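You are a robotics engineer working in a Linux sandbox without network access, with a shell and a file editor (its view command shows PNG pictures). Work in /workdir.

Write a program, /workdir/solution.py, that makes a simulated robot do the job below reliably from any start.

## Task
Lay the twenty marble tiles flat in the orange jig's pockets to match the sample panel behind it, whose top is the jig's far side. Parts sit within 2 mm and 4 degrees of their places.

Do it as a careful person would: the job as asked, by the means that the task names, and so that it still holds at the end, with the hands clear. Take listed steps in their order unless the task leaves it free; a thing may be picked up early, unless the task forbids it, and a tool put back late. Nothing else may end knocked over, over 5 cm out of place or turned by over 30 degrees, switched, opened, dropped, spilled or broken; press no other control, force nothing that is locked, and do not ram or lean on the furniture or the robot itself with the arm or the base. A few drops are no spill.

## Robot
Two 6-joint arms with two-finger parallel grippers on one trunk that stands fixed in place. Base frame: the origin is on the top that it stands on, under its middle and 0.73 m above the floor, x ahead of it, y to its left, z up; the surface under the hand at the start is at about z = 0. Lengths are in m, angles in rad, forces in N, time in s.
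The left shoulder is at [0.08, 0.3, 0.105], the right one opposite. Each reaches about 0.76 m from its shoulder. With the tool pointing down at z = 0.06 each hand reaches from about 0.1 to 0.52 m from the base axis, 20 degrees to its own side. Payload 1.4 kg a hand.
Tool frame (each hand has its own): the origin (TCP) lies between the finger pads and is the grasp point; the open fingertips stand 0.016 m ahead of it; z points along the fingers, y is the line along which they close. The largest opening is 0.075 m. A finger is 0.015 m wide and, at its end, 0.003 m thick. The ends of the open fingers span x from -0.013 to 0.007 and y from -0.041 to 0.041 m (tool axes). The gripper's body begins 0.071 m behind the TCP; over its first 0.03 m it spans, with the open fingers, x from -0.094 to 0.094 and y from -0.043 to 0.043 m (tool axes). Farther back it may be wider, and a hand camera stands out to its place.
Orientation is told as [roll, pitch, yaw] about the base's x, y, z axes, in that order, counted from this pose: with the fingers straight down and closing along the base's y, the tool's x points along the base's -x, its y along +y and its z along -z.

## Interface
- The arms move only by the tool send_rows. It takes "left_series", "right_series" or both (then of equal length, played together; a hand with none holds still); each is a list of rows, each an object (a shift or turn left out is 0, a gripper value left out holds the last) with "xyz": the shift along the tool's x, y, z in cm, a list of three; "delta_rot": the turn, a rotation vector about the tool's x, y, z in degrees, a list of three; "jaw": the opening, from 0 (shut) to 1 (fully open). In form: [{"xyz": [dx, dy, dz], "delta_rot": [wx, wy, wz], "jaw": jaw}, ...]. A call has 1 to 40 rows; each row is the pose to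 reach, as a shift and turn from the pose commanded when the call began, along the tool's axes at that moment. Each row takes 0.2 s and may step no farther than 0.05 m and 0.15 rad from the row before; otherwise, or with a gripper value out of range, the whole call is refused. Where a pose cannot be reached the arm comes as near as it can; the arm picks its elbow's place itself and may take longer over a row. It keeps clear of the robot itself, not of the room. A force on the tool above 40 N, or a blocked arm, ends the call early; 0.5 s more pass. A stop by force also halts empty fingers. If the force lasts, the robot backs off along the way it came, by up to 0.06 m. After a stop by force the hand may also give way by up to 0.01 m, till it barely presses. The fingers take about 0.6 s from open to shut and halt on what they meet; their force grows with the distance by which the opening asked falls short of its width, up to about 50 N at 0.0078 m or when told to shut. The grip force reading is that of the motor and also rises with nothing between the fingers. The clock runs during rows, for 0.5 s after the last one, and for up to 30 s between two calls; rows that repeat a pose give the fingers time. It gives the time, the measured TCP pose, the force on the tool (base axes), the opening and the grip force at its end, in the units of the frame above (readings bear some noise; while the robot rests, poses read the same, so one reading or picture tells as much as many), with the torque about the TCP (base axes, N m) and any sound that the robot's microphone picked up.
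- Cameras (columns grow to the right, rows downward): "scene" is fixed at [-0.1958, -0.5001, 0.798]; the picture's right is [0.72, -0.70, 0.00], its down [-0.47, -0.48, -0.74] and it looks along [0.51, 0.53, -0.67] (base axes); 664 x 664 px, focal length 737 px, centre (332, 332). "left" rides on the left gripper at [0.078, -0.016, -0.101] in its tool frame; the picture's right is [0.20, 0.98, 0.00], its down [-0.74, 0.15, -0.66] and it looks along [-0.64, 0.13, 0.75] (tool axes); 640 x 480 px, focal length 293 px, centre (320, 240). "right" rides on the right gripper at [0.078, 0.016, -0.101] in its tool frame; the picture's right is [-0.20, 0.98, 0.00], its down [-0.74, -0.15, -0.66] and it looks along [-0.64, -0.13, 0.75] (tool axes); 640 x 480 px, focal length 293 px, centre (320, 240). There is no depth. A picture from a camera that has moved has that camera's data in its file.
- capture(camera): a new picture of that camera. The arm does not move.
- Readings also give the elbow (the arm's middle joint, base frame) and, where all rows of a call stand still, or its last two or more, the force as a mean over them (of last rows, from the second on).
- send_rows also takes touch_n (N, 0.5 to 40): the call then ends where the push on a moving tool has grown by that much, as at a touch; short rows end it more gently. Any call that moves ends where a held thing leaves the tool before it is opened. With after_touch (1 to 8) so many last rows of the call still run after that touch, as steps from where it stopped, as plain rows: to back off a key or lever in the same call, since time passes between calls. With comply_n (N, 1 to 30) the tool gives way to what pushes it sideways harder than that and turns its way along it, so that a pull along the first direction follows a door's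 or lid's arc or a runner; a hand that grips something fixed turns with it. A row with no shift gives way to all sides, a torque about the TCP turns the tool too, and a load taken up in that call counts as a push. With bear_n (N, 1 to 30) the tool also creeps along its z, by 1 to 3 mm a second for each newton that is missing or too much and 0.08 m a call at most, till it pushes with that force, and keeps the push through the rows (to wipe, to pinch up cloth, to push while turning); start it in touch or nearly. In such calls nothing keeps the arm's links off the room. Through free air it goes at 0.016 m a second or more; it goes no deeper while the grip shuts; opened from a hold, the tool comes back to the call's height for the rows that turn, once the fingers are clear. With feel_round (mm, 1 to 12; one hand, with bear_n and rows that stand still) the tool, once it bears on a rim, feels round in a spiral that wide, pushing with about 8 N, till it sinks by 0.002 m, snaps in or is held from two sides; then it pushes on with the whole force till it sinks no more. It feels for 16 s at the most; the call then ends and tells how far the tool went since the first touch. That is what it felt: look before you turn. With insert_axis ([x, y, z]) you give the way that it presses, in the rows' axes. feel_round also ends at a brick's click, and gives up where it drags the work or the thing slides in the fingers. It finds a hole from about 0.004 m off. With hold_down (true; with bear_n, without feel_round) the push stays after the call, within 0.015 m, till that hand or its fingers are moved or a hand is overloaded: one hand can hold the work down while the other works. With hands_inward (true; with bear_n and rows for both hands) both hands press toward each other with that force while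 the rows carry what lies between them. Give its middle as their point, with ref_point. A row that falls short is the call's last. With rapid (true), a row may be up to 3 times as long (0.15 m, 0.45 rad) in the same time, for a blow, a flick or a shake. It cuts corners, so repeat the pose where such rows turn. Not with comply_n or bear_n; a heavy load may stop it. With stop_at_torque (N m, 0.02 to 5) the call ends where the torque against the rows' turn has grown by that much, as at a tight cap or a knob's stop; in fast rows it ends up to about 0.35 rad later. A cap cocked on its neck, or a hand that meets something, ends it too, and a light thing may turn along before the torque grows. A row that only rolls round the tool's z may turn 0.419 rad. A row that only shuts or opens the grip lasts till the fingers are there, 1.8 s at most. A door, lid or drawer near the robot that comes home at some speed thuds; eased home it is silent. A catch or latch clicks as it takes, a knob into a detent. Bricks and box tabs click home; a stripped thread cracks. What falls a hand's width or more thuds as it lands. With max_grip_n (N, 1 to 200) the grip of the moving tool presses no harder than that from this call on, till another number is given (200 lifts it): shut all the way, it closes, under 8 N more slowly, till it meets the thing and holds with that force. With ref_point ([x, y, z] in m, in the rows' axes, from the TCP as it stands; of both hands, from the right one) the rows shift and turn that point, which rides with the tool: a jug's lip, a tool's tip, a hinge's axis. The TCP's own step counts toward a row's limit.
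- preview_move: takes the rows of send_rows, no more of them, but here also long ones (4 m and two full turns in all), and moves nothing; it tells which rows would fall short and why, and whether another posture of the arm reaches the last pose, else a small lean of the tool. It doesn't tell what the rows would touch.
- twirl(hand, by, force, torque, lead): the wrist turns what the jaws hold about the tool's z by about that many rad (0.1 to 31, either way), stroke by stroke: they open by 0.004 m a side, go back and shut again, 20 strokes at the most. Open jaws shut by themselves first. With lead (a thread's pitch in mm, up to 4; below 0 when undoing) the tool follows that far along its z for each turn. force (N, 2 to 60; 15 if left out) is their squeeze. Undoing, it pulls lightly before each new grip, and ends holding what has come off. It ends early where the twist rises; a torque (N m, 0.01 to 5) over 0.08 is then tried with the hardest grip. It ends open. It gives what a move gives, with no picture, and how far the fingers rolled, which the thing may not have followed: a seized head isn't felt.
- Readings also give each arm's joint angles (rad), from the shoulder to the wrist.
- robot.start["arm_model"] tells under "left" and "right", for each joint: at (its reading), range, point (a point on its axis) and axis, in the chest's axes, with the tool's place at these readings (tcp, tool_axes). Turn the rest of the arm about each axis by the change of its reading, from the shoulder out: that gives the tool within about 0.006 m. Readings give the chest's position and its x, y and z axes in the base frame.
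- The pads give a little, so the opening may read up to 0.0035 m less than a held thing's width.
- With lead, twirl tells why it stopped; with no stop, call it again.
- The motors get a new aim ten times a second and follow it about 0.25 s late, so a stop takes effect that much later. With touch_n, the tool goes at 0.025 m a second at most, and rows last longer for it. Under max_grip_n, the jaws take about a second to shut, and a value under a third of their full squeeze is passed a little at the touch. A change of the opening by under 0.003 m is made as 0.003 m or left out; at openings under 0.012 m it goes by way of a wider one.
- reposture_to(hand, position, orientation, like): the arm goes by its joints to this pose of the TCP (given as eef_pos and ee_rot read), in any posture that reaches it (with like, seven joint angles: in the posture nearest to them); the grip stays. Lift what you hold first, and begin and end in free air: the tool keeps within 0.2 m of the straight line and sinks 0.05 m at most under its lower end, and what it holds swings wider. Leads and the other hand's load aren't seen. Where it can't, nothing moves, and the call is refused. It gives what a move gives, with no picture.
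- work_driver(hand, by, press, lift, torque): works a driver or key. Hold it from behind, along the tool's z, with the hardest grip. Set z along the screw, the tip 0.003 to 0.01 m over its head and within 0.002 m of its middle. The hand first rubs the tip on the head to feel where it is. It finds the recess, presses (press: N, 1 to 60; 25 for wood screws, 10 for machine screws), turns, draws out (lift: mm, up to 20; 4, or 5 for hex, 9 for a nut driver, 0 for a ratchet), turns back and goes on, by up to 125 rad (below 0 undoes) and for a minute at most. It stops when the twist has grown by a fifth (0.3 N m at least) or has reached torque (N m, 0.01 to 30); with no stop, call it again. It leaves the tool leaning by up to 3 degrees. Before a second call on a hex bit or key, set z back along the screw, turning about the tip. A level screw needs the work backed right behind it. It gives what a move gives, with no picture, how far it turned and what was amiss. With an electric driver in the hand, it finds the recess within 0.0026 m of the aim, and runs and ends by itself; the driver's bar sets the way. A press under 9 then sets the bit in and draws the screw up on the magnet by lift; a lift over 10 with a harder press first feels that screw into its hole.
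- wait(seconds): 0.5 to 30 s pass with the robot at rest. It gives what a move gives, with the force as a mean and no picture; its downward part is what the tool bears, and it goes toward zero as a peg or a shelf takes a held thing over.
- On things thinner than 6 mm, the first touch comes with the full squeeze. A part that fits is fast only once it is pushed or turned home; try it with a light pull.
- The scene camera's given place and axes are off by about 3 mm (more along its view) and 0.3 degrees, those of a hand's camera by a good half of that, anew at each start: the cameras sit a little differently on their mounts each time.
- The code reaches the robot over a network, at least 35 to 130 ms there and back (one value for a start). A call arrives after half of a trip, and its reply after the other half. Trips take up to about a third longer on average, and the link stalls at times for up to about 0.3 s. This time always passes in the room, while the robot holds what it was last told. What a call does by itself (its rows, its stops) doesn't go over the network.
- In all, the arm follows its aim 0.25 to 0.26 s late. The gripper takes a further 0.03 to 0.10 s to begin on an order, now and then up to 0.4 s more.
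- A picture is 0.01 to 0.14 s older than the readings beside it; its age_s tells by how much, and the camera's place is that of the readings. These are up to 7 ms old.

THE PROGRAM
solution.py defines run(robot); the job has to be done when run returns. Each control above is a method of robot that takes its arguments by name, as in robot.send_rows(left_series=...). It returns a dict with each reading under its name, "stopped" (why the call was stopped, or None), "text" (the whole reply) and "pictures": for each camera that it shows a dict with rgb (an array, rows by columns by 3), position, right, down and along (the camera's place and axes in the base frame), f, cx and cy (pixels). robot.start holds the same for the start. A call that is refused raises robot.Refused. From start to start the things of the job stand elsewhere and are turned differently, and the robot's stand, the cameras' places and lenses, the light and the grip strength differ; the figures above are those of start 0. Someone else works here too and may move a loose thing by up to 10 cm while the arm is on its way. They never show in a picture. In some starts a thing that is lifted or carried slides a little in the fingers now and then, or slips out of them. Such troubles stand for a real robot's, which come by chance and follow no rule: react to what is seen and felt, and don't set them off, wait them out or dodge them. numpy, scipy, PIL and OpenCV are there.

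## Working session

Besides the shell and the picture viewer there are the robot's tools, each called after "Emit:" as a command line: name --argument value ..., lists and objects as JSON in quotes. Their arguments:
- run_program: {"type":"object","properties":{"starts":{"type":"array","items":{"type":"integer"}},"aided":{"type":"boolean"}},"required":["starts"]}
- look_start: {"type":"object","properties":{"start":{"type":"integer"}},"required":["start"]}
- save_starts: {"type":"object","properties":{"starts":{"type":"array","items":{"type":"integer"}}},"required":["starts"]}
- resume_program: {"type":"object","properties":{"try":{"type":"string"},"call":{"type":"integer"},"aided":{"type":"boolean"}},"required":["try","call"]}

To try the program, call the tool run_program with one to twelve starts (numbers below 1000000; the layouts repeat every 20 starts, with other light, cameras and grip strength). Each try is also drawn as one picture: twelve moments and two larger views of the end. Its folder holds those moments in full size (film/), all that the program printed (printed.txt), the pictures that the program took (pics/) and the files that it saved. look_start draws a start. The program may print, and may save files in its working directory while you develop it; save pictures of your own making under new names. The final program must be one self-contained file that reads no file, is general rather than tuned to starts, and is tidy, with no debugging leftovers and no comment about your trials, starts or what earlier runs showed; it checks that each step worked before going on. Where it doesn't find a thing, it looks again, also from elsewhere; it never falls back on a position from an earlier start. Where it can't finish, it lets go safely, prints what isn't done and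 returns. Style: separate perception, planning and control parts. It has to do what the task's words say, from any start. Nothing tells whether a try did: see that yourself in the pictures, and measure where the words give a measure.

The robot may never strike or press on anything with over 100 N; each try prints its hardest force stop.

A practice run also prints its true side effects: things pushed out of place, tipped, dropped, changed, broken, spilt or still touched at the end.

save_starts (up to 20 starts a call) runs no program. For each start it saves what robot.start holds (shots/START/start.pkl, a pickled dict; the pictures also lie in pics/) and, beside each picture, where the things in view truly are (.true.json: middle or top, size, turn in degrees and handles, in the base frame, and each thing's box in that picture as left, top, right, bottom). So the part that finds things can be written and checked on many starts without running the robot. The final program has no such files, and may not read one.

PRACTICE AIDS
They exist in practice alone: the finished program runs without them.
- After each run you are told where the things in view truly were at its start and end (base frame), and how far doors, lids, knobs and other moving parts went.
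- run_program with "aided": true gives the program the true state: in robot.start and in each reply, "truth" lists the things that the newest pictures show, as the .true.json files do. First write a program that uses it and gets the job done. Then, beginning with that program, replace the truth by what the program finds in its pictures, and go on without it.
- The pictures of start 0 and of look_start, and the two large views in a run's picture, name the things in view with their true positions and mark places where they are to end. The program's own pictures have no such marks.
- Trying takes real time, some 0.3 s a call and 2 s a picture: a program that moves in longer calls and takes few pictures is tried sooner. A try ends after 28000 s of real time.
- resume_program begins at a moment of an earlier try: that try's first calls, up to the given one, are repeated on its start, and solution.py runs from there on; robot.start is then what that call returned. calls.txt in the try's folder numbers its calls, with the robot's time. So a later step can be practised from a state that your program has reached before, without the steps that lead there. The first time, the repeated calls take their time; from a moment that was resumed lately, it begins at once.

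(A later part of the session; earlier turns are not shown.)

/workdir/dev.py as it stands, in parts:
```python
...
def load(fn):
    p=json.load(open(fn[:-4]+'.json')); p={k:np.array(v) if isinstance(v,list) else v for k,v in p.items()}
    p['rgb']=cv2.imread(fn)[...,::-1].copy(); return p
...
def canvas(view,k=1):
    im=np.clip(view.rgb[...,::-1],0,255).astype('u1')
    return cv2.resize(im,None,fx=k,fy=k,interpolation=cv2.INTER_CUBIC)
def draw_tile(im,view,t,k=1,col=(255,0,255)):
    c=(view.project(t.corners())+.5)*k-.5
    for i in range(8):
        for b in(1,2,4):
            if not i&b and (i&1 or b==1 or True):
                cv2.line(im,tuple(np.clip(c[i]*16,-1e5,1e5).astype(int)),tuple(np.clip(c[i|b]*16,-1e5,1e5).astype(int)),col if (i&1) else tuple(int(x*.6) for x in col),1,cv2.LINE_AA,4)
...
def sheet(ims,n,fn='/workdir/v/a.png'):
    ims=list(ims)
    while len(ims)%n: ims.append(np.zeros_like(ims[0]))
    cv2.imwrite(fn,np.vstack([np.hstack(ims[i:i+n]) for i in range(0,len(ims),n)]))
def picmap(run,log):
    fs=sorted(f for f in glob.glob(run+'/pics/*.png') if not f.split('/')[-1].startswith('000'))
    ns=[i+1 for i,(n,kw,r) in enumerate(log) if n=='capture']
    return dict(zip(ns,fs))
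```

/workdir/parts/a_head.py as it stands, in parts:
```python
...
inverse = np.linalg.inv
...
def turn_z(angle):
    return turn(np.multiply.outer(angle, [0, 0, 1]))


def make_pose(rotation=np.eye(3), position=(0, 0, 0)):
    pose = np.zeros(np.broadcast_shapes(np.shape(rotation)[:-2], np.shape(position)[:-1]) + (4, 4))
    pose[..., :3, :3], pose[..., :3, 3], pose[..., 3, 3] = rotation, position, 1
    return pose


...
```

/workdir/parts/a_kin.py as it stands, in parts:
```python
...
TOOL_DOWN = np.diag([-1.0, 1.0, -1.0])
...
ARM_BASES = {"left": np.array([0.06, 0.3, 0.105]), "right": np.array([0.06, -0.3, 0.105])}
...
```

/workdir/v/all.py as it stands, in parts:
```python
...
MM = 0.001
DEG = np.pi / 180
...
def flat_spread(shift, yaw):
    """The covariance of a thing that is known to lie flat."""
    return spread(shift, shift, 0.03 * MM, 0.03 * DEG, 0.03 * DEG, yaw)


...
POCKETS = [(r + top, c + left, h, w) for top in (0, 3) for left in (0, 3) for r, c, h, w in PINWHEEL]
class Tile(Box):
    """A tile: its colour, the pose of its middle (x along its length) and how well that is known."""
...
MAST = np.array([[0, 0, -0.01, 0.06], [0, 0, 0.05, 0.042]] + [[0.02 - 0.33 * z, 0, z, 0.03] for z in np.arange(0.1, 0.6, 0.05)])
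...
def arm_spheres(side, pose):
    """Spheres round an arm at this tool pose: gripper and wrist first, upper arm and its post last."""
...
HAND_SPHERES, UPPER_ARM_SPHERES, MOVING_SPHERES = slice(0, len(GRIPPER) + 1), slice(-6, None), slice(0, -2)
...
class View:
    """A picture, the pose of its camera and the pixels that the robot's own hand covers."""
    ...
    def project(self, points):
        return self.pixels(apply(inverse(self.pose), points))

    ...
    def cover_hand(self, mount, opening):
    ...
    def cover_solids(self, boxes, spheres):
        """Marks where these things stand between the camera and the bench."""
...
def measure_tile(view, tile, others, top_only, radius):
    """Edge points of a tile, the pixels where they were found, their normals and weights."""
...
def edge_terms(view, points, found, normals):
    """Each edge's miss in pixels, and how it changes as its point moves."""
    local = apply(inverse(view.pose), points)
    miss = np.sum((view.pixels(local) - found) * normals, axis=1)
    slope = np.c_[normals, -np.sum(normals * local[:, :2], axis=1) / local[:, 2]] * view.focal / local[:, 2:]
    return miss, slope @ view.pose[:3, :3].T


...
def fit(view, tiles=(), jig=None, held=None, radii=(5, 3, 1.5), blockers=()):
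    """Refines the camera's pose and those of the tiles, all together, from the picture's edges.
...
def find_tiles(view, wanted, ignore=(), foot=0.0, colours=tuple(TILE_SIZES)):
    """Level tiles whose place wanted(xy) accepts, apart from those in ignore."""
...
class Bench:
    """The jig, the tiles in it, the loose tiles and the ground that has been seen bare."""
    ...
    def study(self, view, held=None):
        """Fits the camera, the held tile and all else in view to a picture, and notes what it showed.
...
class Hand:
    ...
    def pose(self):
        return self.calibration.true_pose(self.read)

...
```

View /workdir/v/a.png

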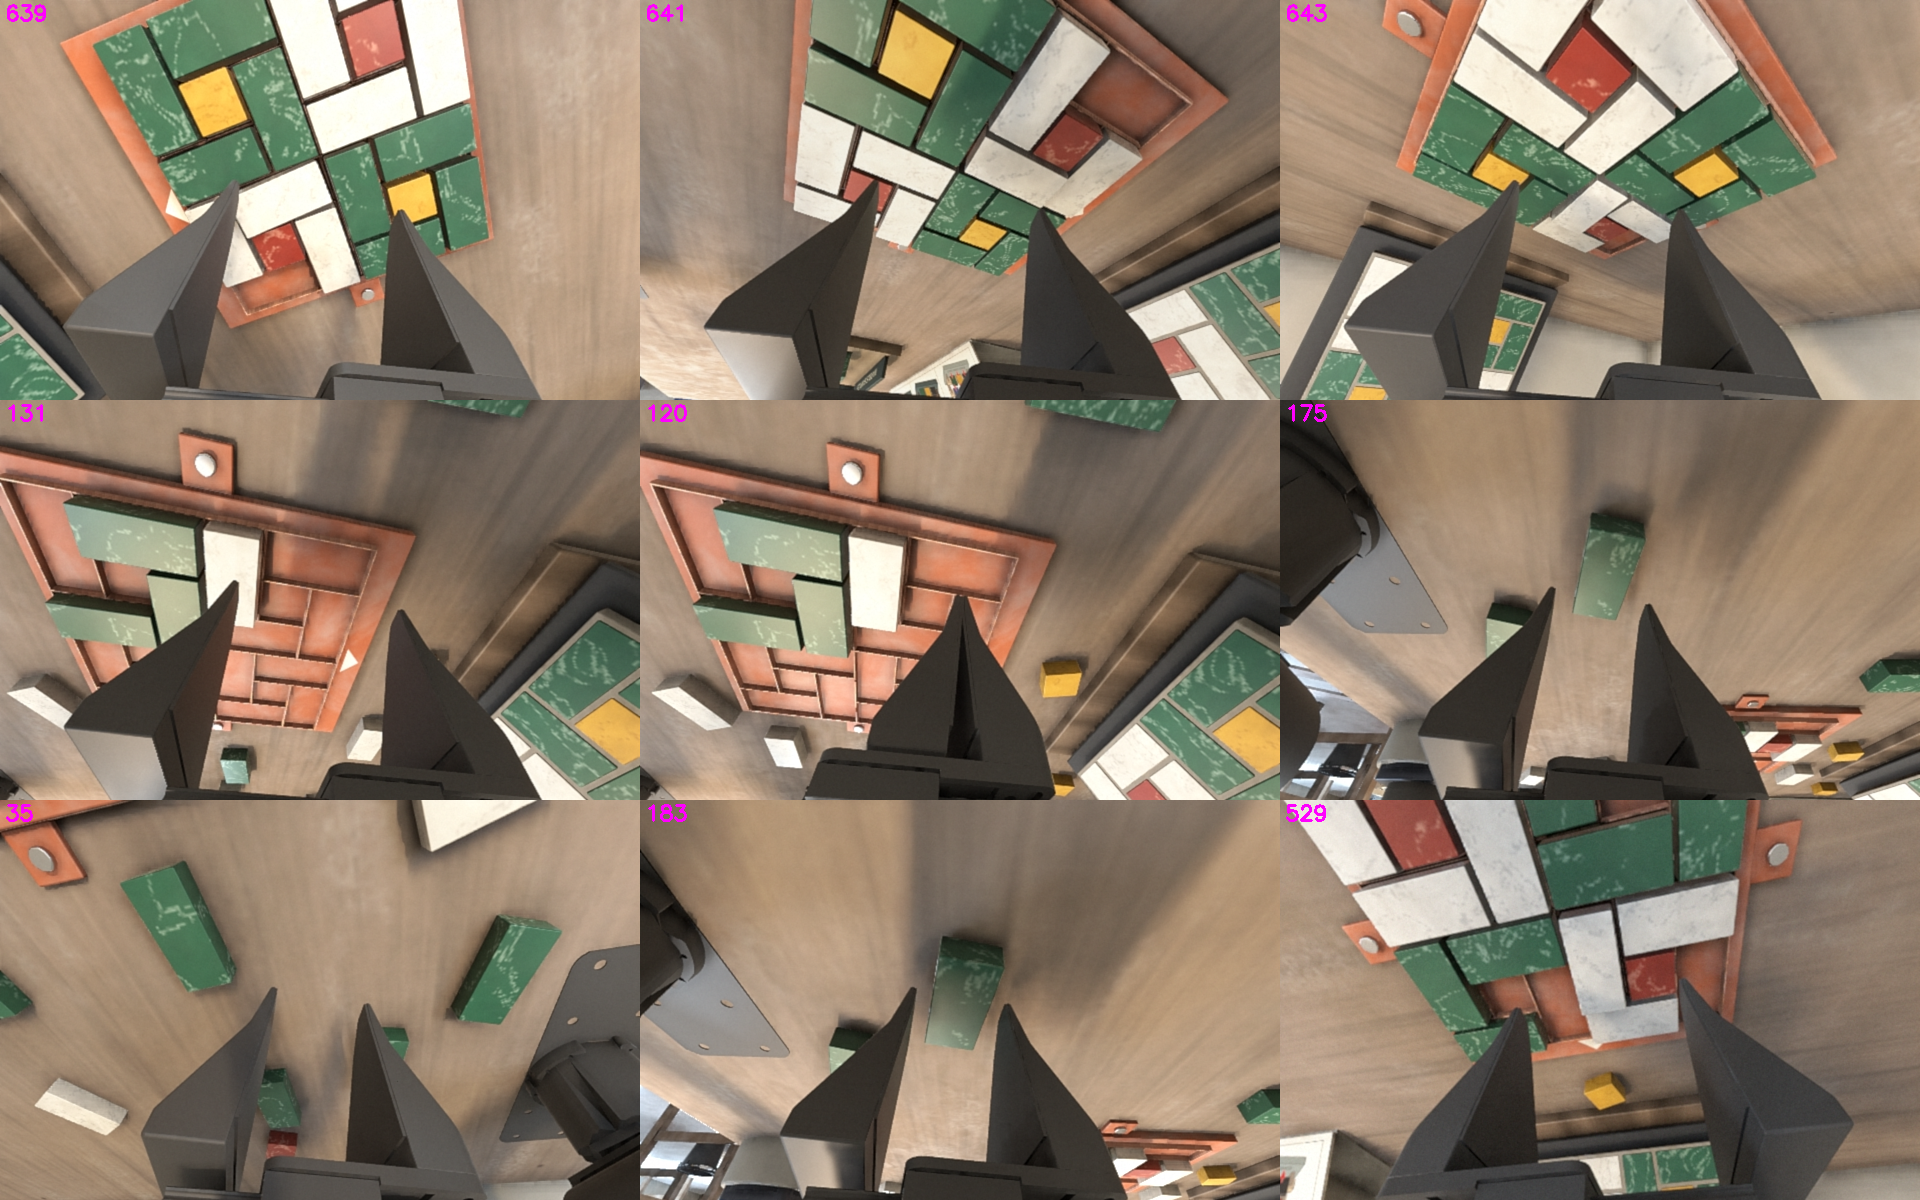

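```bash
cd /workdir && sed 's/np.float64//g' runs/009_start17/printed.txt | awk -F'[][ ]' '($2>=473 && $2<=530) || ($2>=173 && $2<=224)|| ($2>=309 && $2<=352)' | cut -c1-260; cat > t21.py <<'EOF'
# per-call listing: python t21.py RUN a b
from dev import *
run=glob.glob(f'runs/{int(sys.argv[1]):03d}_*')[0]
L=pickle.load(open(run+'/log.pkl','rb'))
prev=None
for n in range(int(sys.argv[2]),int(sys.argv[3])+1):
    name,kw,r=L['log'][n-1]
    if name!='send_rows':
        print(n,name,[ (x['name'].split()[0],np.round(np.array(x['centre'])*1000,1).tolist(),x.get('yaw'),x.get('tilt')) for x in r.get('truth',[]) if 'marble' in x['name'] and (x['centre'][2]>.0165 or x.get('tilt',0)>1)] if isinstance(r,dict) else r); continue
    s='left' if 'left_series' in kw else 'right'; rows=kw[s+'_series']
    print(n,s[0],len(rows),'cmd',np.round(np.array(rows[-1]['xyz'])*10,1),np.round(rows[-1]['delta_rot'],1),rows[-1].get('jaw'),'pos',np.round(np.array(r[s+'_eef_pos'])*1000,1),np.round(np.array(r[s+'_ee_rot'])/DEG,1),'F',r[s+'_ft_force'],'w',r[s+'_gripper_width'],r[s+'_gripper_force'],r['stopped'] or '')
EOF
python t21.py 9 474 529
```

```text
[173 276s] SETBACK the left hand fell short
[173 276s] PICK left green [0.214, 0.261] 78 w 27 tilt 10 direct True pocket 8
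[175 283s]    look inn [-0.5, -0.2, -0.3, -0.1, -0.2, -0.0] rib 0/0.00 laid 42/0.36 meas None loose 14  bad [(0, 35, (0.43), [0.1, -0.4, 0.0, 0.0, 0.0, 0.4])]
[175 283s] SETBACK the left camera's picture doesn't match the jig
[175 283s] PICK left green [0.214, 0.261] 78 w 27 tilt 10 direct True pocket 8
[177 284s]    look inn [-0.9, -0.3, -0.2, -0.0, -0.1, -0.1] rib 0/0.00 laid 39/0.46 meas 1 loose 14  bad [(0, 35, (0.4), [0.1, -0.4, 0.0, 0.0, 0.0, 0.5])]
[180 287s]    look inn [-0.1, -0.1, -0.7, 0.1, -0.1, 0.0] rib 0/0.00 laid 0/0.00 meas 1 loose 14  bad []
[183 290s]    look inn [0.0, 0.0, 0.0, 0.0, 0.0, 0.0] rib 0/0.00 laid 0/0.00 meas 0 loose 14  bad []
[183 290s] SETBACK a green tile isn't where it was
[183 290s] PICK left green [0.456, 0.163] 3 w 27 tilt 10 direct True pocket 8
[186 297s]    look inn [-1.4, -2.0, 0.5, 0.2, -0.0, -0.1] rib 20/1.00 laid 83/0.60 meas 2 loose 13  bad [(0, 50, (0.34), [-3.9, -6.7, 0.0, 0.0, 0.0, -1.1])]
[190 301s]    look inn [0.1, 1.1, 0.4, 0.0, 0.1, 0.0] rib 25/1.00 laid 85/0.42 meas 1 loose 13  bad [(0, 85, (0.42), [2.0, -2.4, 0.0, -0.0, -0.0, -0.7])]
[196 308s] LAY 8
[198 312s]    look inn [1.1, 0.4, 0.3, 0.1, 0.0, 0.0] rib 151/1.00 laid 334/0.86 meas 3 loose 12 held 62/0.79 [-0.1, 0.6, -0.5, -0.0, -0.0, 0.2] bad [(11, 69, (0.62), [0.6, -0.2, 0.0, -0.0, 0.0, -0.3])]
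[203 317s]    look inn [0.1, 0.1, -0.0, 0.1, 0.1, -0.2] rib 141/1.00 laid 474/0.82 meas 4 loose 12 held 63/0.95 [-0.5, 1.5, 0.6, 0.6, -0.2, 0.6] bad [(11, 88, (0.64), [0.6, -0.2, 0.0, -0.0, 0.0, -0.6])]
[207 320s]    look inn [-0.2, -0.2, 0.0, 0.1, 0.0, -0.0] rib 144/1.00 laid 478/0.80 meas 4 loose 12 held 63/0.95 [-0.5, 1.4, 0.6, 0.4, -0.1, 0.6] bad [(11, 89, (0.6), [0.6, -0.2, 0.0, 0.0, 0.0, -0.9])]
[207 320s]   ease from [0.5, 0.2, 7.2, -0.1, -0.0, -0.1]
[208 324s]   eased False [0.3, -0.4, 4.1, -0.5, -0.1, -0.2]
[211 326s]    look inn [-0.1, -0.4, 0.2, -0.1, 0.0, -0.1] rib 153/0.99 laid 439/0.82 meas 4 loose 12 held 63/0.73 [-0.0, 0.3, -0.8, -0.8, 0.1, 0.1] bad [(11, 87, (0.62), [0.5, -0.2, 0.0, 0.0, 0.0, -0.8])]
[214 328s]    look inn [0.6, 0.4, -0.1, 0.0, 0.0, 0.1] rib 143/1.00 laid 468/0.82 meas 4 loose 12 held 63/0.94 [-0.5, 1.3, 0.4, 0.5, -0.0, 0.6] bad [(11, 87, (0.69), [0.6, -0.2, 0.0, 0.0, 0.0, -0.6])]
[219 332s]    look inn [-0.2, -0.3, -0.3, 0.1, 0.0, -0.0] rib 151/0.99 laid 448/0.81 meas 4 loose 12 held 63/0.71 [-0.0, 0.2, -1.0, -1.1, 0.1, 0.1] bad [(11, 86, (0.56), [0.6, -0.2, 0.0, 0.0, 0.0, -0.9])]
[219 332s]   ease from [1.3, -1.3, 8.4, -1.7, -0.0, -0.7]
[220 336s]   eased True [1.2, 0.0, 3.5, -0.5, 0.1, 0.3]
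[224 339s]    look inn [0.6, 0.5, 0.1, -0.1, -0.0, 0.1] rib 143/1.00 laid 371/0.89 meas 3 loose 12  bad []
[224 339s]   laid 8 (True, [-0.2, -0.1, -0.0, 0.0, 0.0, -0.1], (0.76))
[224 339s] PICK left green [0.147, 0.199] 73 w 57 tilt 5 direct True pocket 13
[309 452s]    look inn [-0.1, -0.1, 0.0, -0.0, -0.0, 0.0] rib 132/0.96 laid 312/0.82 meas 1 loose 9  bad [(0, 33, (0.15), [-0.9, -0.5, -0.0, 0.0, -0.0, 0.1]), (6, 68, (0.69), [-0.3, -0.3, -0.0, -0.0, 0.0, 0.0])]
[309 452s]   laid 11 (False, [-0.3, -0.3, -0.0, -0.0, 0.0, 0.0], (0.69))
[309 452s] PICK right white [0.503, -0.112] 89 w 27 tilt 0 direct True pocket 16
[311 459s]    look inn [0.7, 0.7, 0.5, 0.1, 0.1, -0.1] rib 51/1.00 laid 131/0.92 meas 3 loose 9  bad []
[314 462s]    look inn [1.3, -1.2, 0.2, 0.1, 0.1, -0.1] rib 38/0.87 laid 123/0.96 meas 2 loose 9  bad []
[317 467s] LAY 16
[319 474s]    look inn [0.1, -0.3, 0.5, -0.1, 0.0, -0.0] rib 101/0.89 laid 169/0.93 meas 1 loose 8 held 61/0.74 [-0.5, -0.4, 3.1, 3.9, -0.1, -0.2] bad []
[328 482s]    look inn [-0.1, 1.5, 0.5, 0.1, -0.2, 0.3] rib 114/0.86 laid 164/0.91 meas 1 loose 8 held 60/0.80 [-0.5, 0.3, 0.9, 0.9, -0.0, -0.3] bad []
[332 484s]    look inn [-0.3, -0.1, -0.1, -0.0, -0.0, -0.0] rib 104/0.87 laid 160/0.91 meas 1 loose 8 held 60/0.70 [-0.6, 0.2, 1.2, 0.4, -0.1, -0.3] bad []
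[334 486s]    look inn [-0.0, 0.2, -0.1, 0.0, -0.0, -0.0] rib 101/0.85 laid 161/0.94 meas 1 loose 8 held 59/0.66 [-0.5, 0.2, 1.3, 0.4, -0.1, -0.4] bad []
[334 486s]   ease from [0.6, -1.2, 6.7, -0.7, -0.1, -0.2]
[335 490s]   eased False [0.5, 0.2, 6.1, 0.3, -0.6, 0.0]
[344 496s]    look inn [-0.0, -1.2, -0.3, -0.1, 0.1, -0.2] rib 99/0.90 laid 159/0.87 meas 1 loose 8 held 62/0.73 [-0.5, 0.2, 1.4, -0.6, -0.1, -0.5] bad [(8, 24, (0.62), [-0.2, -2.2, -0.0, 0.0, 0.0, -0.6])]
[347 498s]    look inn [-0.1, 0.4, 0.3, -0.1, 0.0, 0.1] rib 104/0.88 laid 164/0.91 meas 1 loose 8 held 60/0.75 [-0.5, 0.1, 1.3, 1.1, 0.1, -0.4] bad []
[347 498s]   ease from [-0.1, 0.1, 8.0, 1.5, -0.1, 0.1]
[348 502s]   eased True [-0.3, -0.7, 2.7, 0.3, 0.1, -0.0]
[352 506s]    look inn [-0.1, -0.0, -0.2, 0.0, -0.1, -0.0] rib 79/0.91 laid 426/0.89 meas 1 loose 8  bad [(0, 21, (0.24), [0.0, -0.0, -0.0, 0.0, 0.0, 0.1]), (16, 70, (0.8), [-0.1, -1.8, 0.0, 0.0, 0.0, 0.3])]
[352 506s]   laid 12 (False, [-0.1, -1.8, 0.0, 0.0, 0.0, 0.3], (0.8))
[352 506s] PICK right white [0.362, -0.278] 82 w 27 tilt 0 direct True pocket 17
[473 668s]    look inn [-0.0, -0.3, -0.7, 0.1, -0.1, -0.1] rib 9/0.67 laid 713/0.89 meas 1 loose 4  bad [(16, 77, (0.84), [0.4, -2.1, 0.0, 0.0, -0.0, -0.1]), (17, 89, (0.53), [0.5, -1.0, -0.0, 0.0, -0.0, 0.3])]
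[473 668s]   laid 16 (True, [0.1, -0.0, 0.0, 0.0, 0.0, -0.2], (0.98))
[473 668s] PICK right white [0.48, -0.304] 89 w 27 tilt 5 direct True pocket 2
[475 672s]    look inn [0.3, 0.7, -0.3, 0.1, 0.0, -0.1] rib 0/0.00 laid 38/1.00 meas 1 loose 4  bad []
[479 677s]    look inn [-0.1, -0.4, -0.5, 0.1, -0.1, -0.0] rib 0/0.00 laid 0/0.00 meas 1 loose 4  bad []
[484 681s]    look inn [-0.1, -0.3, -0.1, 0.1, -0.1, -0.0] rib 0/0.00 laid 0/0.00 meas 1 loose 4  bad []
[486 685s] LAY 2
[488 689s]    look inn [-1.1, -0.4, -0.6, -0.1, 0.1, -0.0] rib 4/1.00 laid 859/0.94 meas 1 loose 3 held 59/0.85 [0.4, 0.3, 0.6, 0.1, 0.9, -0.6] bad [(0, 51, (0.57), [-1.1, -3.2, -0.0, 0.0, -0.0, -0.0])]
[494 694s]    look inn [0.5, -0.2, 0.6, 0.1, 0.1, -0.1] rib 5/1.00 laid 960/0.94 meas 1 loose 3 held 46/0.72 [-2.2, 0.6, 1.7, -0.1, -2.4, -0.2] bad [(0, 56, (0.55), [0.4, 2.6, 0.0, 0.0, -0.0, -0.2])]
[497 696s]    look inn [-0.3, -0.0, -0.0, -0.1, -0.1, 0.0] rib 6/0.83 laid 950/0.92 meas 1 loose 3 held 60/0.92 [0.5, 0.3, 0.6, -0.0, 0.3, -0.6] bad [(0, 56, (0.27), [-0.3, 0.1, -0.0, 0.0, -0.0, 1.4])]
[500 698s]    look inn [-0.0, -0.2, 0.0, 0.1, 0.1, 0.0] rib 5/1.00 laid 949/0.92 meas 1 loose 3 held 45/0.82 [-2.1, 0.5, 2.0, -0.0, -1.8, -0.3] bad [(0, 51, (0.27), [1.0, 0.8, 0.0, 0.0, -0.0, 3.4])]
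[500 698s]   ease from [-2.9, 0.1, 8.0, 0.0, -1.8, 0.4]
[501 703s]   eased False [-0.7, 1.2, 7.6, 0.1, -0.5, 0.4]
[504 704s]    look inn [0.1, -0.0, 0.4, -0.0, 0.0, -0.0] rib 5/1.00 laid 947/0.90 meas 1 loose 3 held 60/0.92 [0.5, 0.3, 0.7, -0.0, 0.3, -0.6] bad [(12, 50, (0.6), [-0.0, 0.4, -0.0, -0.0, 0.0, -0.2]), (0, 59, (0.2), [-0.2, 0.8, 0.0, 0.0, -0.0, 4.3]), (6, 35, (
[508 707s]    look inn [0.1, -0.1, -0.2, 0.0, 0.1, -0.0] rib 5/1.00 laid 940/0.92 meas 1 loose 3 held 45/0.80 [-2.3, 0.5, 2.0, -0.0, -2.6, -0.3] bad [(0, 51, (0.37), [0.5, -0.3, 0.0, 0.0, -0.0, 2.1])]
[512 710s]    look inn [-0.2, -0.0, 0.1, -0.0, 0.0, 0.0] rib 5/1.00 laid 958/0.92 meas 1 loose 3 held 50/0.72 [-2.3, 0.5, 2.2, -0.1, -3.0, -0.1] bad [(0, 54, (0.3), [-0.3, -0.6, -0.0, 0.0, -0.0, 0.1])]
[512 710s]   ease from [-0.3, 0.5, 8.3, -0.2, -0.1, -0.1]
[513 714s]   eased False [-0.9, 0.4, 6.4, 0.6, -0.0, 0.1]
[517 717s]    look inn [-0.2, 0.3, 0.0, -0.0, -0.0, -0.0] rib 6/1.00 laid 951/0.93 meas 1 loose 3 held 61/1.00 [0.8, 0.2, 0.9, -0.1, -3.4, -0.4] bad [(0, 60, (0.38), [-0.4, 2.8, 0.0, 0.0, -0.0, -0.1])]
[521 720s]    look inn [0.5, -0.2, -0.3, 0.0, -0.0, -0.0] rib 6/1.00 laid 949/0.93 meas 1 loose 3 held 45/0.84 [-1.6, 0.3, 2.5, -0.0, -5.3, -0.3] bad [(0, 54, (0.26), [0.0, 0.2, 0.0, 0.0, -0.0, 4.5])]
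[525 723s]    look inn [-0.5, 0.0, -0.4, -0.2, -0.0, 0.0] rib 6/1.00 laid 930/0.93 meas 1 loose 3 held 59/0.90 [0.7, 0.4, 1.0, -0.0, -3.2, -0.2] bad [(0, 50, (0.16), [-1.0, -1.6, -0.0, 0.0, -0.0, 0.2])]
[529 727s]    look inn [0.1, -0.2, -0.5, 0.0, -0.1, 0.0] rib 10/0.80 laid 907/0.92 meas 1 loose 3  bad [(0, 32, (0.34), [0.2, -0.2, 0.0, 0.0, 0.0, 0.1]), (2, 70, (0.64), [1.4, -0.5, 0.0, 0.0, 0.0, -1.1])]
[529 727s]   laid 17 (False, [1.4, -0.5, 0.0, 0.0, 0.0, -1.1], (0.64))
[529 727s] PICK right yellow [0.513, -0.008] 17 w 27 tilt 20 direct True pocket 14
474 r 13 cmd [ 279.3 -152.4   -8. ] [1.8 0.2 1.3] 0.5466666666666669 pos [ 481.4 -297.3   63.2] [-3.9 -3.9 94. ] F [-0.9, -0.9, -0.3] w 0.042 0.2 
475 capture []
476 r 5 cmd [ 3.3  4.6 11.8] [-0.1  0.   0.3] None pos [ 477.7 -300.9   48.7] [-3.5 -4.1 93.6] F [-1.1, 0.1, -0.2] w 0.042 0.1 
477 r 5 cmd [-1.3  1.2 17.9] [ 0.1  0.1 -0.3] None pos [ 477.7 -298.7   34.7] [-3.9 -4.1 93.9] F [1.1, -1.2, 0.0] w 0.042 0.0 
478 r 1 cmd [-0.3  0.3  2.6] [-0.1  0.1 -0. ] None pos [ 477.3 -299.3   32. ] [-3.9 -4.1 93.9] F [0.1, -0.6, 1.1] w 0.042 0.1 
479 capture []
480 r 1 cmd [ 0. -0. -0.] [ 0. -0. -0.] 0.0 pos [ 477.6 -299.2   29.2] [-3.8 -3.9 93.7] F [1.4, -0.3, 0.0] w 0.0264 16.9 
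481 r 1 cmd [ 0. -0. -0.] [ 0. -0. -0.] 0.5466666666666669 pos [ 477.7 -298.8   28.9] [-3.8 -3.9 93.8] F [-2.1, 0.0, -0.7] w 0.0413 0.1 
482 r 1 cmd [ 0.1 -0.2  0.5] [-0.2  0.3  0.1] None pos [ 477.4 -298.9   29.3] [-3.8 -3.5 93.8] F [0.5, -1.0, 0.2] w 0.0413 0.1 
483 r 1 cmd [ 1.4 -0.1 -1.5] [-0.1 -0.2  0.2] None pos [ 477.2 -299.9   31. ] [-3.4 -3.6 93.7] F [-1.0, -0.8, -0.7] w 0.0413 0.1 
484 capture []
485 r 1 cmd [-0.  0. -0.] [-0. -0. -0.] 0.0 pos [ 477.5 -300.    30.9] [-3.5 -3.6 93.8] F [0.3, -0.1, 0.2] w 0.0263 16.4 
486 r 7 cmd [ -2.4  -2.3 -36.8] [ 0.1  0.  -0. ] None pos [ 476.1 -300.3   62. ] [-2.7 -3.6 93.7] F [0.6, 1.1, -0.3] w 0.0263 15.7 
487 r 17 cmd [-330.2   86.    15.8] [ 5.6 -2.2 88.4] None pos [371.8  23.4  67.6] [ 1.5 -8.3  4.8] F [-1.2, -0.7, -0.5] w 0.0263 16.4 
488 capture [('white', [379.0, 14.0, 44.0], 180.0, 1)]
489 r 2 cmd [0.5 1.2 7.3] [ 0.1 -0.7 -0.6] None pos [372.5  25.5  59.9] [ 1.3 -8.9  5.2] F [0.8, 0.1, -1.0] w 0.0263 16.2 
490 r 2 cmd [ 0.8 -1.9 12. ] [ 0.1 -0.   0.1] None pos [374.1  25.4  49.1] [ 1.4 -9.   5.3] F [0.0, 0.7, -0.6] w 0.0263 16.0 
491 r 1 cmd [ 0.5 -0.9  0.6] [0.1 0.  0.1] None pos [372.8  25.1  46.3] [ 1.  -8.9  5.4] F [-0.1, -2.1, -0.5] w 0.0263 16.5 
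492 r 1 cmd [-0.9 -0.9 -1.1] [-0.1 -0.   0.2] None pos [373.9  23.5  46.3] [ 0.9 -9.   5.2] F [-1.5, -0.4, -0.3] w 0.0263 16.2 
493 r 1 cmd [-0.2  0.3 -1.2] [-0.2  0.   0.1] None pos [374.1  23.2  46.6] [ 1.1 -8.9  5.1] F [0.5, 0.2, 0.0] w 0.0263 15.9 
494 capture [('white', [380.0, 14.0, 22.0], -180.0, 1)]
495 r 1 cmd [-2.8 -0.5  1.6] [-0.4  3.1  0.3] None pos [376.7  22.8  50.3] [ 1.9 -6.4  4.9] F [-3.2, -2.9, -1.8] w 0.0263 16.0 
496 r 1 cmd [0.  0.1 3.1] [0.2 0.4 0. ] None pos [376.6  23.7  45.3] [ 1.3 -5.7  5.1] F [-1.0, -1.1, -0.9] w 0.0263 16.0 
497 capture [('white', [381.0, 14.0, 21.0], -180.0, 2)]
498 r 1 cmd [ 4.1  2.5 -2.4] [ 0.  -2.7 -0.5] None pos [372.4  24.5  44.9] [ 1.5 -7.8  5.1] F [3.8, 1.3, -0.3] w 0.0263 16.1 
499 r 1 cmd [-0.2  0.8 -1.8] [ 0.1 -0.4 -0.3] None pos [371.9  25.4  45.7] [ 1.4 -8.2  5.5] F [1.5, 0.7, -0.8] w 0.0263 16.4 
500 capture [('white', [379.0, 15.0, 21.0], -179.0, 1)]
501 r 16 cmd [-3.6 -2.6  9. ] [0.  1.9 0.6] None pos [376.3  24.8  45.1] [ 1.5 -6.9  5.3] F [1.1, 1.2, 2.0] w 0.0263 15.6 
502 r 1 cmd [-1.   0.2 -7.9] [ 0. -0. -0.] None pos [376.7  23.6  48.5] [ 1.4 -6.9  5.2] F [0.0, 0.3, -1.4] w 0.0263 16.0 
503 r 1 cmd [-0.  -0.2  1.9] [-0.   0.4  0.2] None pos [376.8  23.5  47.6] [ 1.3 -6.7  5. ] F [-1.2, -0.7, -0.8] w 0.0263 16.7 
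504 capture [('white', [382.0, 15.0, 24.0], -180.0, 1)]
505 r 1 cmd [ 4.4  2.6 -0.6] [-0.  -1.9 -0.5] None pos [374.4  24.6  45.2] [ 1.5 -7.9  5. ] F [2.5, 1.6, -0.5] w 0.0263 15.9 
506 r 1 cmd [ 1.2  0.9 -1.6] [ 0.1 -0.4 -0.3] None pos [371.5  26.4  45.5] [ 1.2 -8.2  5.5] F [1.6, 1.0, -0.7] w 0.0263 15.9 
507 r 1 cmd [-2.2 -2.3 -0.9] [-0.  -0.2  0.3] None pos [373.3  24.5  46.9] [ 1.1 -8.7  5.4] F [-0.4, 0.5, 0.2] w 0.0263 16.1 
508 capture [('white', [379.0, 15.0, 22.0], -179.0, 1)]
509 r 1 cmd [-3.6 -1.3  1.9] [-0.2  3.   0.3] None pos [376.8  24.9  49.7] [ 1.7 -6.4  5.1] F [-1.9, -2.1, -1.7] w 0.0263 16.4 
510 r 1 cmd [-0.  -1.2  2.8] [0.2 0.5 0.1] None pos [376.8  24.2  46.6] [ 1.1 -5.7  5.2] F [-1.3, 0.4, -0.8] w 0.0263 16.3 
511 r 1 cmd [-0.3 -0.6  0.6] [-0.2  0.   0.1] None pos [377.2  23.9  45.3] [ 1.4 -5.4  4.8] F [0.9, 1.4, 0.5] w 0.0263 16.7 
512 capture [('white', [382.0, 15.0, 21.0], -180.0, 2)]
513 r 16 cmd [ 0.3 -0.6  7.9] [-0.1  0.2  0. ] None pos [377.   23.7  43.4] [ 2.1 -5.4  4.9] F [-1.1, -0.7, -1.2] w 0.0263 16.4 
514 r 1 cmd [-0.1  0.9 -8. ] [-0.   0.  -0.1] None pos [376.8  23.4  46.4] [ 1.9 -5.2  4.9] F [-1.5, -1.8, -1.0] w 0.0263 17.0 
515 r 1 cmd [-0.2  0.4  0.7] [ 0.2 -0.1 -0.1] None pos [376.8  23.5  46.5] [ 2.  -5.2  4.9] F [-2.0, -0.8, -1.0] w 0.0263 16.2 
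516 r 1 cmd [-0.1  0.4  0.7] [ 0.3 -0.1 -0.1] None pos [376.9  23.5  46. ] [ 1.5 -5.   5. ] F [-1.5, -0.6, 0.3] w 0.0263 16.7 
517 capture [('white', [381.0, 15.0, 23.0], -180.0, 1)]
518 r 1 cmd [ 3.4  1.7 -1. ] [-0.1  0.2 -0.5] None pos [374.6  24.4  44.2] [ 1.4 -4.8  5.4] F [0.6, 0.7, -0.7] w 0.0263 16.4 
519 r 1 cmd [ 0.6  0.5 -1.7] [-0.1 -0.  -0. ] None pos [374.1  24.9  44.2] [ 1.4 -4.8  5.4] F [0.4, 0.7, -0.2] w 0.0263 16.3 
520 r 1 cmd [-0.9 -1.3 -1.6] [-0.1 -0.1  0.2] None pos [373.9  24.5  44.6] [ 1.4 -4.8  5.6] F [-1.1, -2.7, -1.7] w 0.0263 16.5 
521 capture [('white', [380.0, 14.0, 21.0], -180.0, 1)]
522 r 1 cmd [-3.  -1.3  0.7] [-0.1  1.9  0.3] None pos [377.   23.9  48.1] [ 1.6 -3.6  5.2] F [-3.3, -2.4, -1.1] w 0.0263 16.4 
523 r 1 cmd [-0.  -0.6  2.3] [0.  0.4 0. ] None pos [377.3  22.3  46.1] [ 1.5 -3.   5.2] F [-3.6, -3.3, -1.8] w 0.0263 16.0 
524 r 1 cmd [0.5 1.2 1. ] [-0.1  0.  -0.1] None pos [377.1  23.1  46.1] [ 1.5 -3.   5.2] F [1.4, 1.3, -0.5] w 0.0263 16.2 
525 capture [('white', [382.0, 14.0, 23.0], -180.0, 1)]
526 r 1 cmd [0. 0. 0.] [-0.  0. -0.] 0.4013333333333334 pos [377.5  23.4  45.3] [ 1.6 -3.   5.2] F [-0.5, -0.1, -0.1] w 0.0303 0.1 
527 r 5 cmd [ -1.5  -0.2 -11.5] [-0.1 -0.1  0.1] None pos [379.7  24.2  58.4] [ 2.  -3.4  5.2] F [-2.2, -1.4, -0.9] w 0.0303 0.1 
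528 r 2 cmd [ -1.4   0.7 -16.2] [-0.1 -0.1 -0. ] 1.0 pos [379.1  25.1  74.6] [ 2.2 -3.8  5.2] F [0.5, -0.5, -0.9] w 0.075 0.1 
529 capture [('white', [380.0, 15.0, 18.0], 179.0, 5)]
```

```bash
cd /workdir && cat >> dev.py <<'EOF'
_runs={}
def runlog(k):
    if k not in _runs:
        run=glob.glob(f'/workdir/runs/{int(k):03d}_*')[0]; L=pickle.load(open(run+'/log.pkl','rb')); L['pm']=picmap(run,L['log']); _runs[k]=L
    return _runs[k]
def unpk(p):
    t=Tile(p[0],p[1].copy(),p[2][1]); t.prior=p[2]; t.support,t.seen=p[3:5]; return t
def restore(k,n):
    """bench, view, held as they were before the study of call n"""
    L=runlog(k); s=L['states'][n]; name,kw,r=L['log'][n-1]; cam=kw['camera']
    pic=dict(r['pictures'][cam]); pic['rgb']=cv2.imread(L['pm'][n])[...,::-1].copy()
    b=Bench(s['jig']); b.pattern=s['pattern']; b.loose=[unpk(p) for p in s['loose']]; b.laid={k:unpk(p) for k,p in s['laid'].items()}
    v=View(pic,*s['prior']); H=s['hands']
    if cam!='scene': v.cover_hand(H[cam]['mount'],H[cam]['opening'])
    v.cover_solids(b.fixtures,np.concatenate([MAST]+[arm_spheres(S,h['pose'])[HAND_SPHERES.stop if S==cam else 0:] for S,h in H.items()]))
    return b,v,(unpk(s['held']) if s['held'] else None),s,cam
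def truths(k,n): return [x for x in runlog(k)['log'][n-1][2].get('truth',[]) if 'marble' in x['name']]
def crop(view,t,others=(),top=False,K=5,R=70,radius=1.5,label=''):
    im=canvas(view,K); draw_tile(im,view,t,K)
    m=measure_tile(view,t,list(others),top,radius)
    if m is not None:
        miss,_=edge_terms(view,*m[:3])
        for p,w,e in zip(m[1],m[3],miss): cv2.circle(im,tuple(((p+.5)*K-.5).astype(int)),2,(0,0,255) if w<=.2 else (0,255,255) if abs(e)>.9 else (255,0,0),-1)
    c=(view.project(t.pose[:3,3])*K).astype(int); im=cv2.copyMakeBorder(im,R*K,R*K,R*K,R*K,0)
    im=im[c[1]:c[1]+2*R*K,c[0]:c[0]+2*R*K].copy(); cv2.putText(im,f'{label} {t.seen}/{t.support:.2f}',(5,20),0,.7,(255,0,255),2); return im
EOF
cat > t22.py <<'EOF'
from dev import *
ims=[]
for n,what in [(183,'loose'),(494,'held'),(497,'held'),(211,'held'),(214,'held'),(211,11),(319,'held'),(352,16)]:
    b,v,h,s,cam=restore(9,n); old=list(b.loose); b.study(v,h); laid=list(b.laid.values())
    if what=='loose':
        ts=find_tiles(v,b.is_open,laid); print([(t.colour,t.match,t.xy) for t in ts]); t=min(old,key=lambda t:np.linalg.norm(t.xy-[.214,.261])); t=Tile(t.colour,t.pose,flat_spread(3*MM,3*DEG)); fit(v,[t],None,None,(6,4,2,1.5)); ims.append(crop(v,t,K=4,R=60,label=n))
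    elif what=='held': ims.append(crop(v,h,laid,K=4,R=60,label=n))
    else: t=b.laid[POCKETS[what]]; ims.append(crop(v,t,[o for o in laid if o is not t]+([h] if h else []),True,K=4,R=60,label=n))
sheet(ims,4)
EOF
python t22.py
```

```text
[('green', np.float32(0.62595826), array([0.22, 0.26]))]
```

View /workdir/v/a.png

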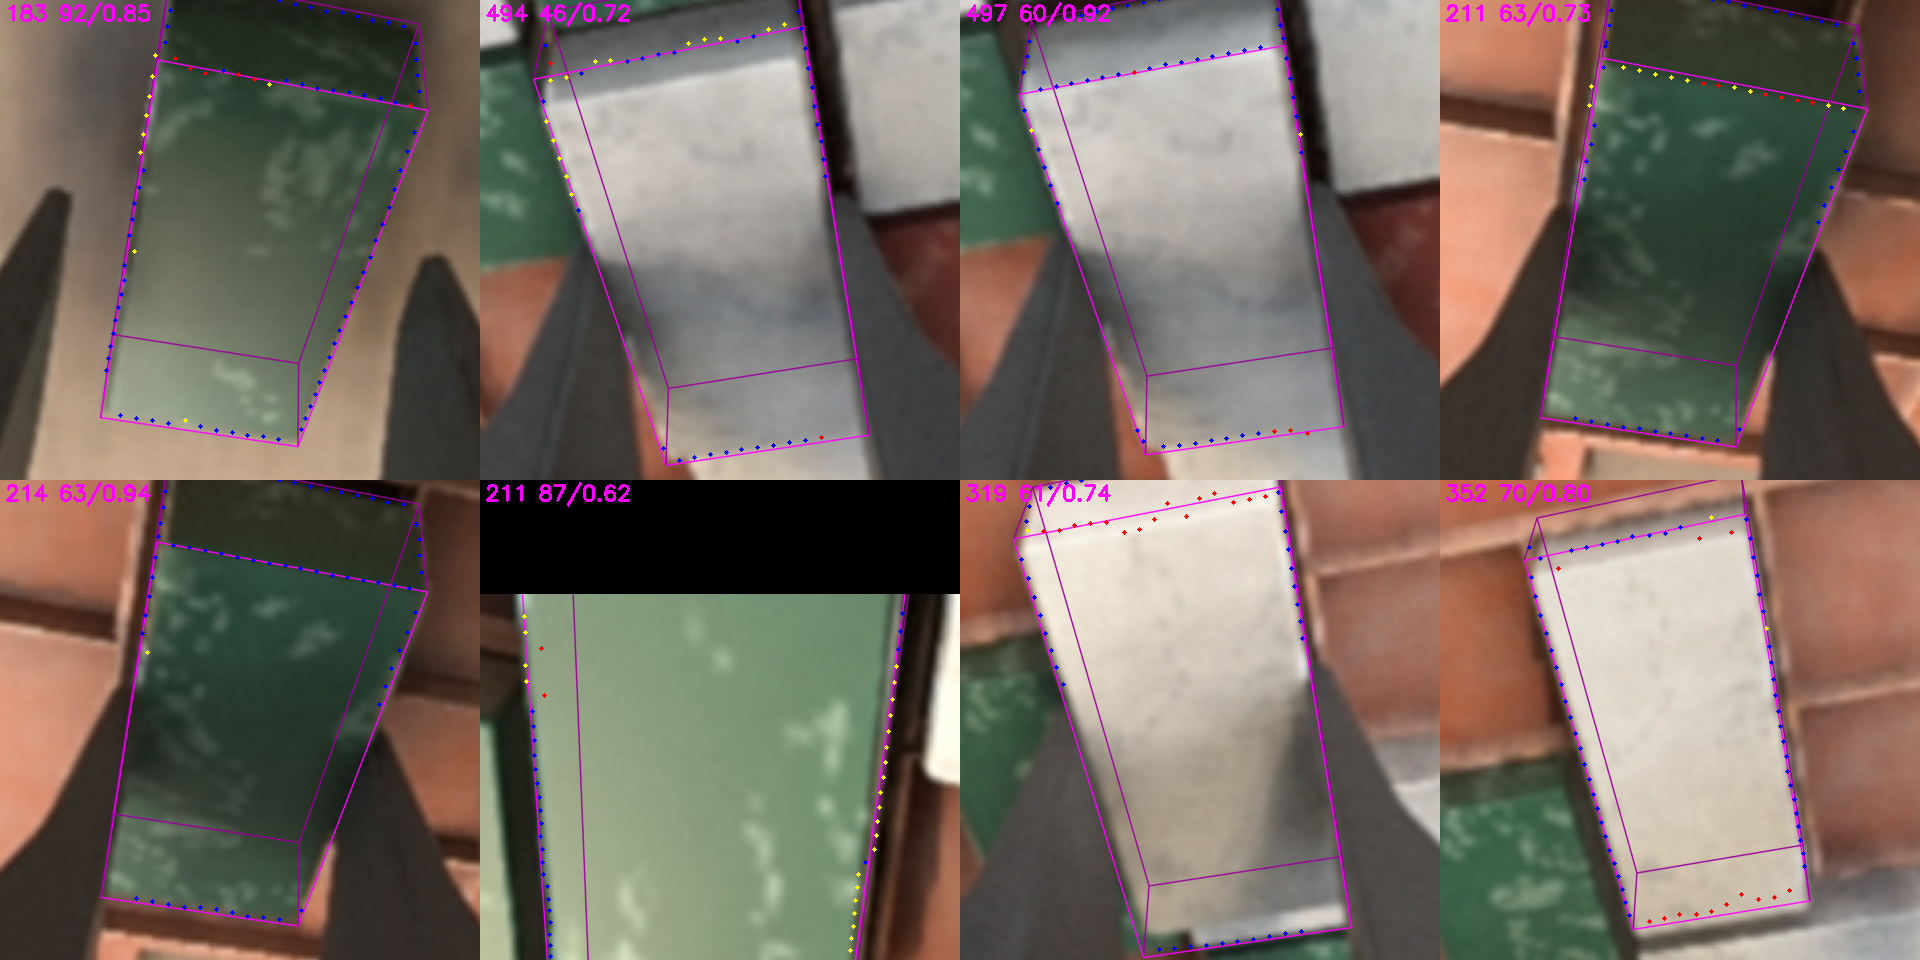

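```bash
cd /workdir && python - <<'EOF'
import pickle,glob
for f in sorted(glob.glob('runs/*/log.pkl')):
    L=pickle.load(open(f,'rb'))
    k=[(kw,r) for n,kw,r in L['log'] if n=='preview_move']
    print(f,len(k))
    for kw,r in k[:2]+k[-2:]:
        print({a:(len(b) if isinstance(b,list) else b) for a,b in kw.items()}, r if not isinstance(r,dict) else {a:b for a,b in r.items() if a not in('truth',)})
EOF
grep -l preview *.py old/* old/*/* runs/*/solution.py 2>/dev/null
```

```text
solution.py
old/parts_v1/z_dev.py
runs/003_start17/solution.py
runs/006_start17/solution.py
runs/007_start17/solution.py
runs/008_start17/solution.py
runs/009_start17/solution.pyTraceback (most recent call last):
  File "<stdin>", line 4, in <module>
TypeError: list indices must be integers or slices, not str
```

```bash
cd /workdir && grep -n preview runs/00*/solution.py | grep -v "name != " | head; ls runs; cat parts/a_head.py parts/a_kin.py > solution.py; cat >> solution.py <<'EOF'

import pickle, time
def read_pose(reply, side):
    return make_pose(Rotation.from_euler("xyz", reply[side + "_ee_rot"]).as_matrix() @ TOOL_DOWN, reply[side + "_eef_pos"])
def run(robot):
    rng = np.random.default_rng(0); out = []
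    side = 'right'
    cmd = read_pose(robot.start, side)
    t0 = time.time()
    for k in range(6):
        swing = rng.uniform(-0.5, 1.9); yaw = swing + rng.uniform(-1.9, 1.9)
        poses = [make_pose(turn_z(yaw) @ TOOL_DOWN, ARM_BASES[side] * [1, 1, 0] + [r * np.cos(swing), r * np.sin(swing), 0.04]) for r in np.arange(0.24, 0.08, -0.01)]
        rows = [{"xyz": (l[:3, 3] * 100).tolist(), "delta_rot": Rotation.from_matrix(l[:3, :3]).as_rotvec(degrees=True).tolist()} for l in inverse(cmd) @ np.array(poses)]
        try: r = robot.preview_move(right_series=rows)
        except robot.Refused as e: r = str(e)
        print(swing, yaw, {a: b for a, b in r.items() if a != 'truth'} if isinstance(r, dict) else r, time.time() - t0)
EOF
```

```text
runs/003_start17/solution.py:14:    r=robot.preview_move(left_series=[{'xyz':[-30,0,0]}]); rec('prev',r)
002_start1
003_start17
004_start17
005_start17
006_start17
007_start17
008_start17
009_start17
```

Emit:
run_program --starts '[17]' --aided true

```text
start 17: the program ran to its end; ended at 0 s after 6 calls; force stops 0; side effects: none; picture: runs/010_start17/film.png
truly, at the start (base frame, m): white marble tile middle [0.214, -0.097, 0.008], turned -64.0 degrees; white marble tile middle [0.357, -0.275, 0.008], turned -98.0 degrees; green marble tile middle [0.289, 0.292, 0.008], turned -89.0 degrees; green marble tile middle [0.306, -0.316, 0.008], turned -90.0 degrees; red marble square middle [0.303, 0.361, 0.008], turned -20.0 degrees; white marble tile middle [0.158, 0.116, 0.008], turned -164.0 degrees; yellow marble square middle [0.589, -0.186, 0.008], turned 89.0 degrees; green marble tile middle [0.236, 0.187, 0.008], turned 69.0 degrees; white marble tile middle [0.093, -0.153, 0.008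], turned -117.0 degrees; green marble tile middle [0.138, 0.203, 0.008], turned -107.0 degrees; green marble tile middle [0.345, 0.208, 0.008], turned -90.0 degrees; green marble tile middle [0.367, -0.189, 0.008], turned -83.0 degrees; white marble tile middle [0.276, -0.16, 0.008], turned -89.0 degrees; white marble tile middle [0.473, -0.3, 0.008], turned -91.0 degrees; yellow marble square middle [0.506, -0.003, 0.008], turned 18.0 degrees; green marble tile middle [0.299, 0.153, 0.008], turned -85.0 degrees
truly, at the end (base frame, m): white marble tile middle [0.214, -0.097, 0.008], turned -64.0 degrees; white marble tile middle [0.357, -0.275, 0.008], turned -98.0 degrees; green marble tile middle [0.289, 0.292, 0.008], turned -89.0 degrees; green marble tile middle [0.306, -0.316, 0.008], turned -90.0 degrees; red marble square middle [0.303, 0.361, 0.008], turned -20.0 degrees; white marble tile middle [0.158, 0.116, 0.008], turned -164.0 degrees; yellow marble square middle [0.589, -0.186, 0.008], turned 89.0 degrees; green marble tile middle [0.236, 0.187, 0.008], turned 69.0 degrees; white marble tile middle [0.093, -0.153, 0.008], turned -117.0 degrees; green marble tile middle [0.138, 0.203, 0.008], turned -107.0 degrees; green marble tile middle [0.345, 0.208, 0.008], turned -90.0 degrees; green marble tile middle [0.367, -0.189, 0.008], turned -83.0 degrees; white marble tile middle [0.276, -0.16, 0.008], turned -89.0 degrees; white marble tile middle [0.473, -0.3, 0.008], turned -91.0 degrees; yellow marble square middle [0.506, -0.003, 0.008], turned 18.0 degrees; green marble tile middle [0.299, 0.153, 0.008], turned -85.0 degrees
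d by [-0.419, 0.314, 0.0] rad about the base axes)", 'pictures': {}} 0.3184471130371094
-0.40166354255313275 -2.238858527544722 {'stopped': None, 'text': "right hand would fall short: row 12, 13, 14, 15, 16 (row 12: the arm would meet the robot's body; short by 0.008 m and 0.0 rad; no clear posture reaches the last pose from here)", 'right hand would fall short': "row 12, 13, 14, 15, 16 (row 12: the arm would meet the robot's body; short by 0.008 m and 0.0 rad; no clear posture reaches the last pose from here)", 'pictures': {}} 0.7147026062011719
1.4518485740806537 3.0203197677359963 {'stopped': None, 'text': "right hand would fall short: row 1, 2, 3, 4, 5, 6, 7, 8, 9, 10, 11, 12, 13, 14, 15, 16 (row 1: the arm would meet the robot's body; short by 0.018 m and 0.14 rad; no clear posture reaches the last pose from here)", 'right hand would fall short': "row 1, 2, 3, 4, 5, 6, 7, 8, 9, 10, 11, 12, 13, 14, 15, 16 (row 1: the arm would meet the robot's body; short by 0.018 m and 0.14 rad; no clear posture reaches the last pose from here)", 'pictures': {}} 1.370206356048584
0.9559258618412316 1.8280127935804253 {'stopped': None, 'text': "right hand would fall short: row 12, 13, 14, 15, 16 (row 12: the arm would meet the robot's body; short by 0.011 m and 0.0 rad; no clear posture reaches the last pose from here)", 'right hand would fall short': "row 12, 13, 14, 15, 16 (row 12: the arm would meet the robot's body; short by 0.011 m and 0.0 rad; no clear posture reaches the last pose from here)", 'pictures': {}} 1.6977667808532715
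0.8046999795170149 2.457975189910534 {'stopped': None, 'text': "right hand would fall short: row 12, 13, 14, 15, 16 (row 12: the arm would meet the robot's body; short by 0.012 m and 0.0 rad; no clear posture reaches the last pose from here)", 'right hand would fall short': "row 12, 13, 14, 15, 16 (row 12: the arm would meet the robot's body; short by 0.012 m and 0.0 rad; no clear posture reaches the last pose from here)", 'pictures': {}} 2.1365208625793457
1.458048529891677 -0.43154516946176025 {'stopped': None, 'text': "right hand would fall short: row 1, 9, 10, 11, 12, 13, 14, 15, 16 (row 1: the arm would meet the robot's body; short by 0.003 m and 0.0 rad; no clear posture reaches the last pose from here)", 'right hand would fall short': "row 1, 9, 10, 11, 12, 13, 14, 15, 16 (row 1: the arm would meet the robot's body; short by 0.003 m and 0.0 rad; no clear posture reaches the last pose from here)", 'pictures': {}} 2.5984346866607666
```

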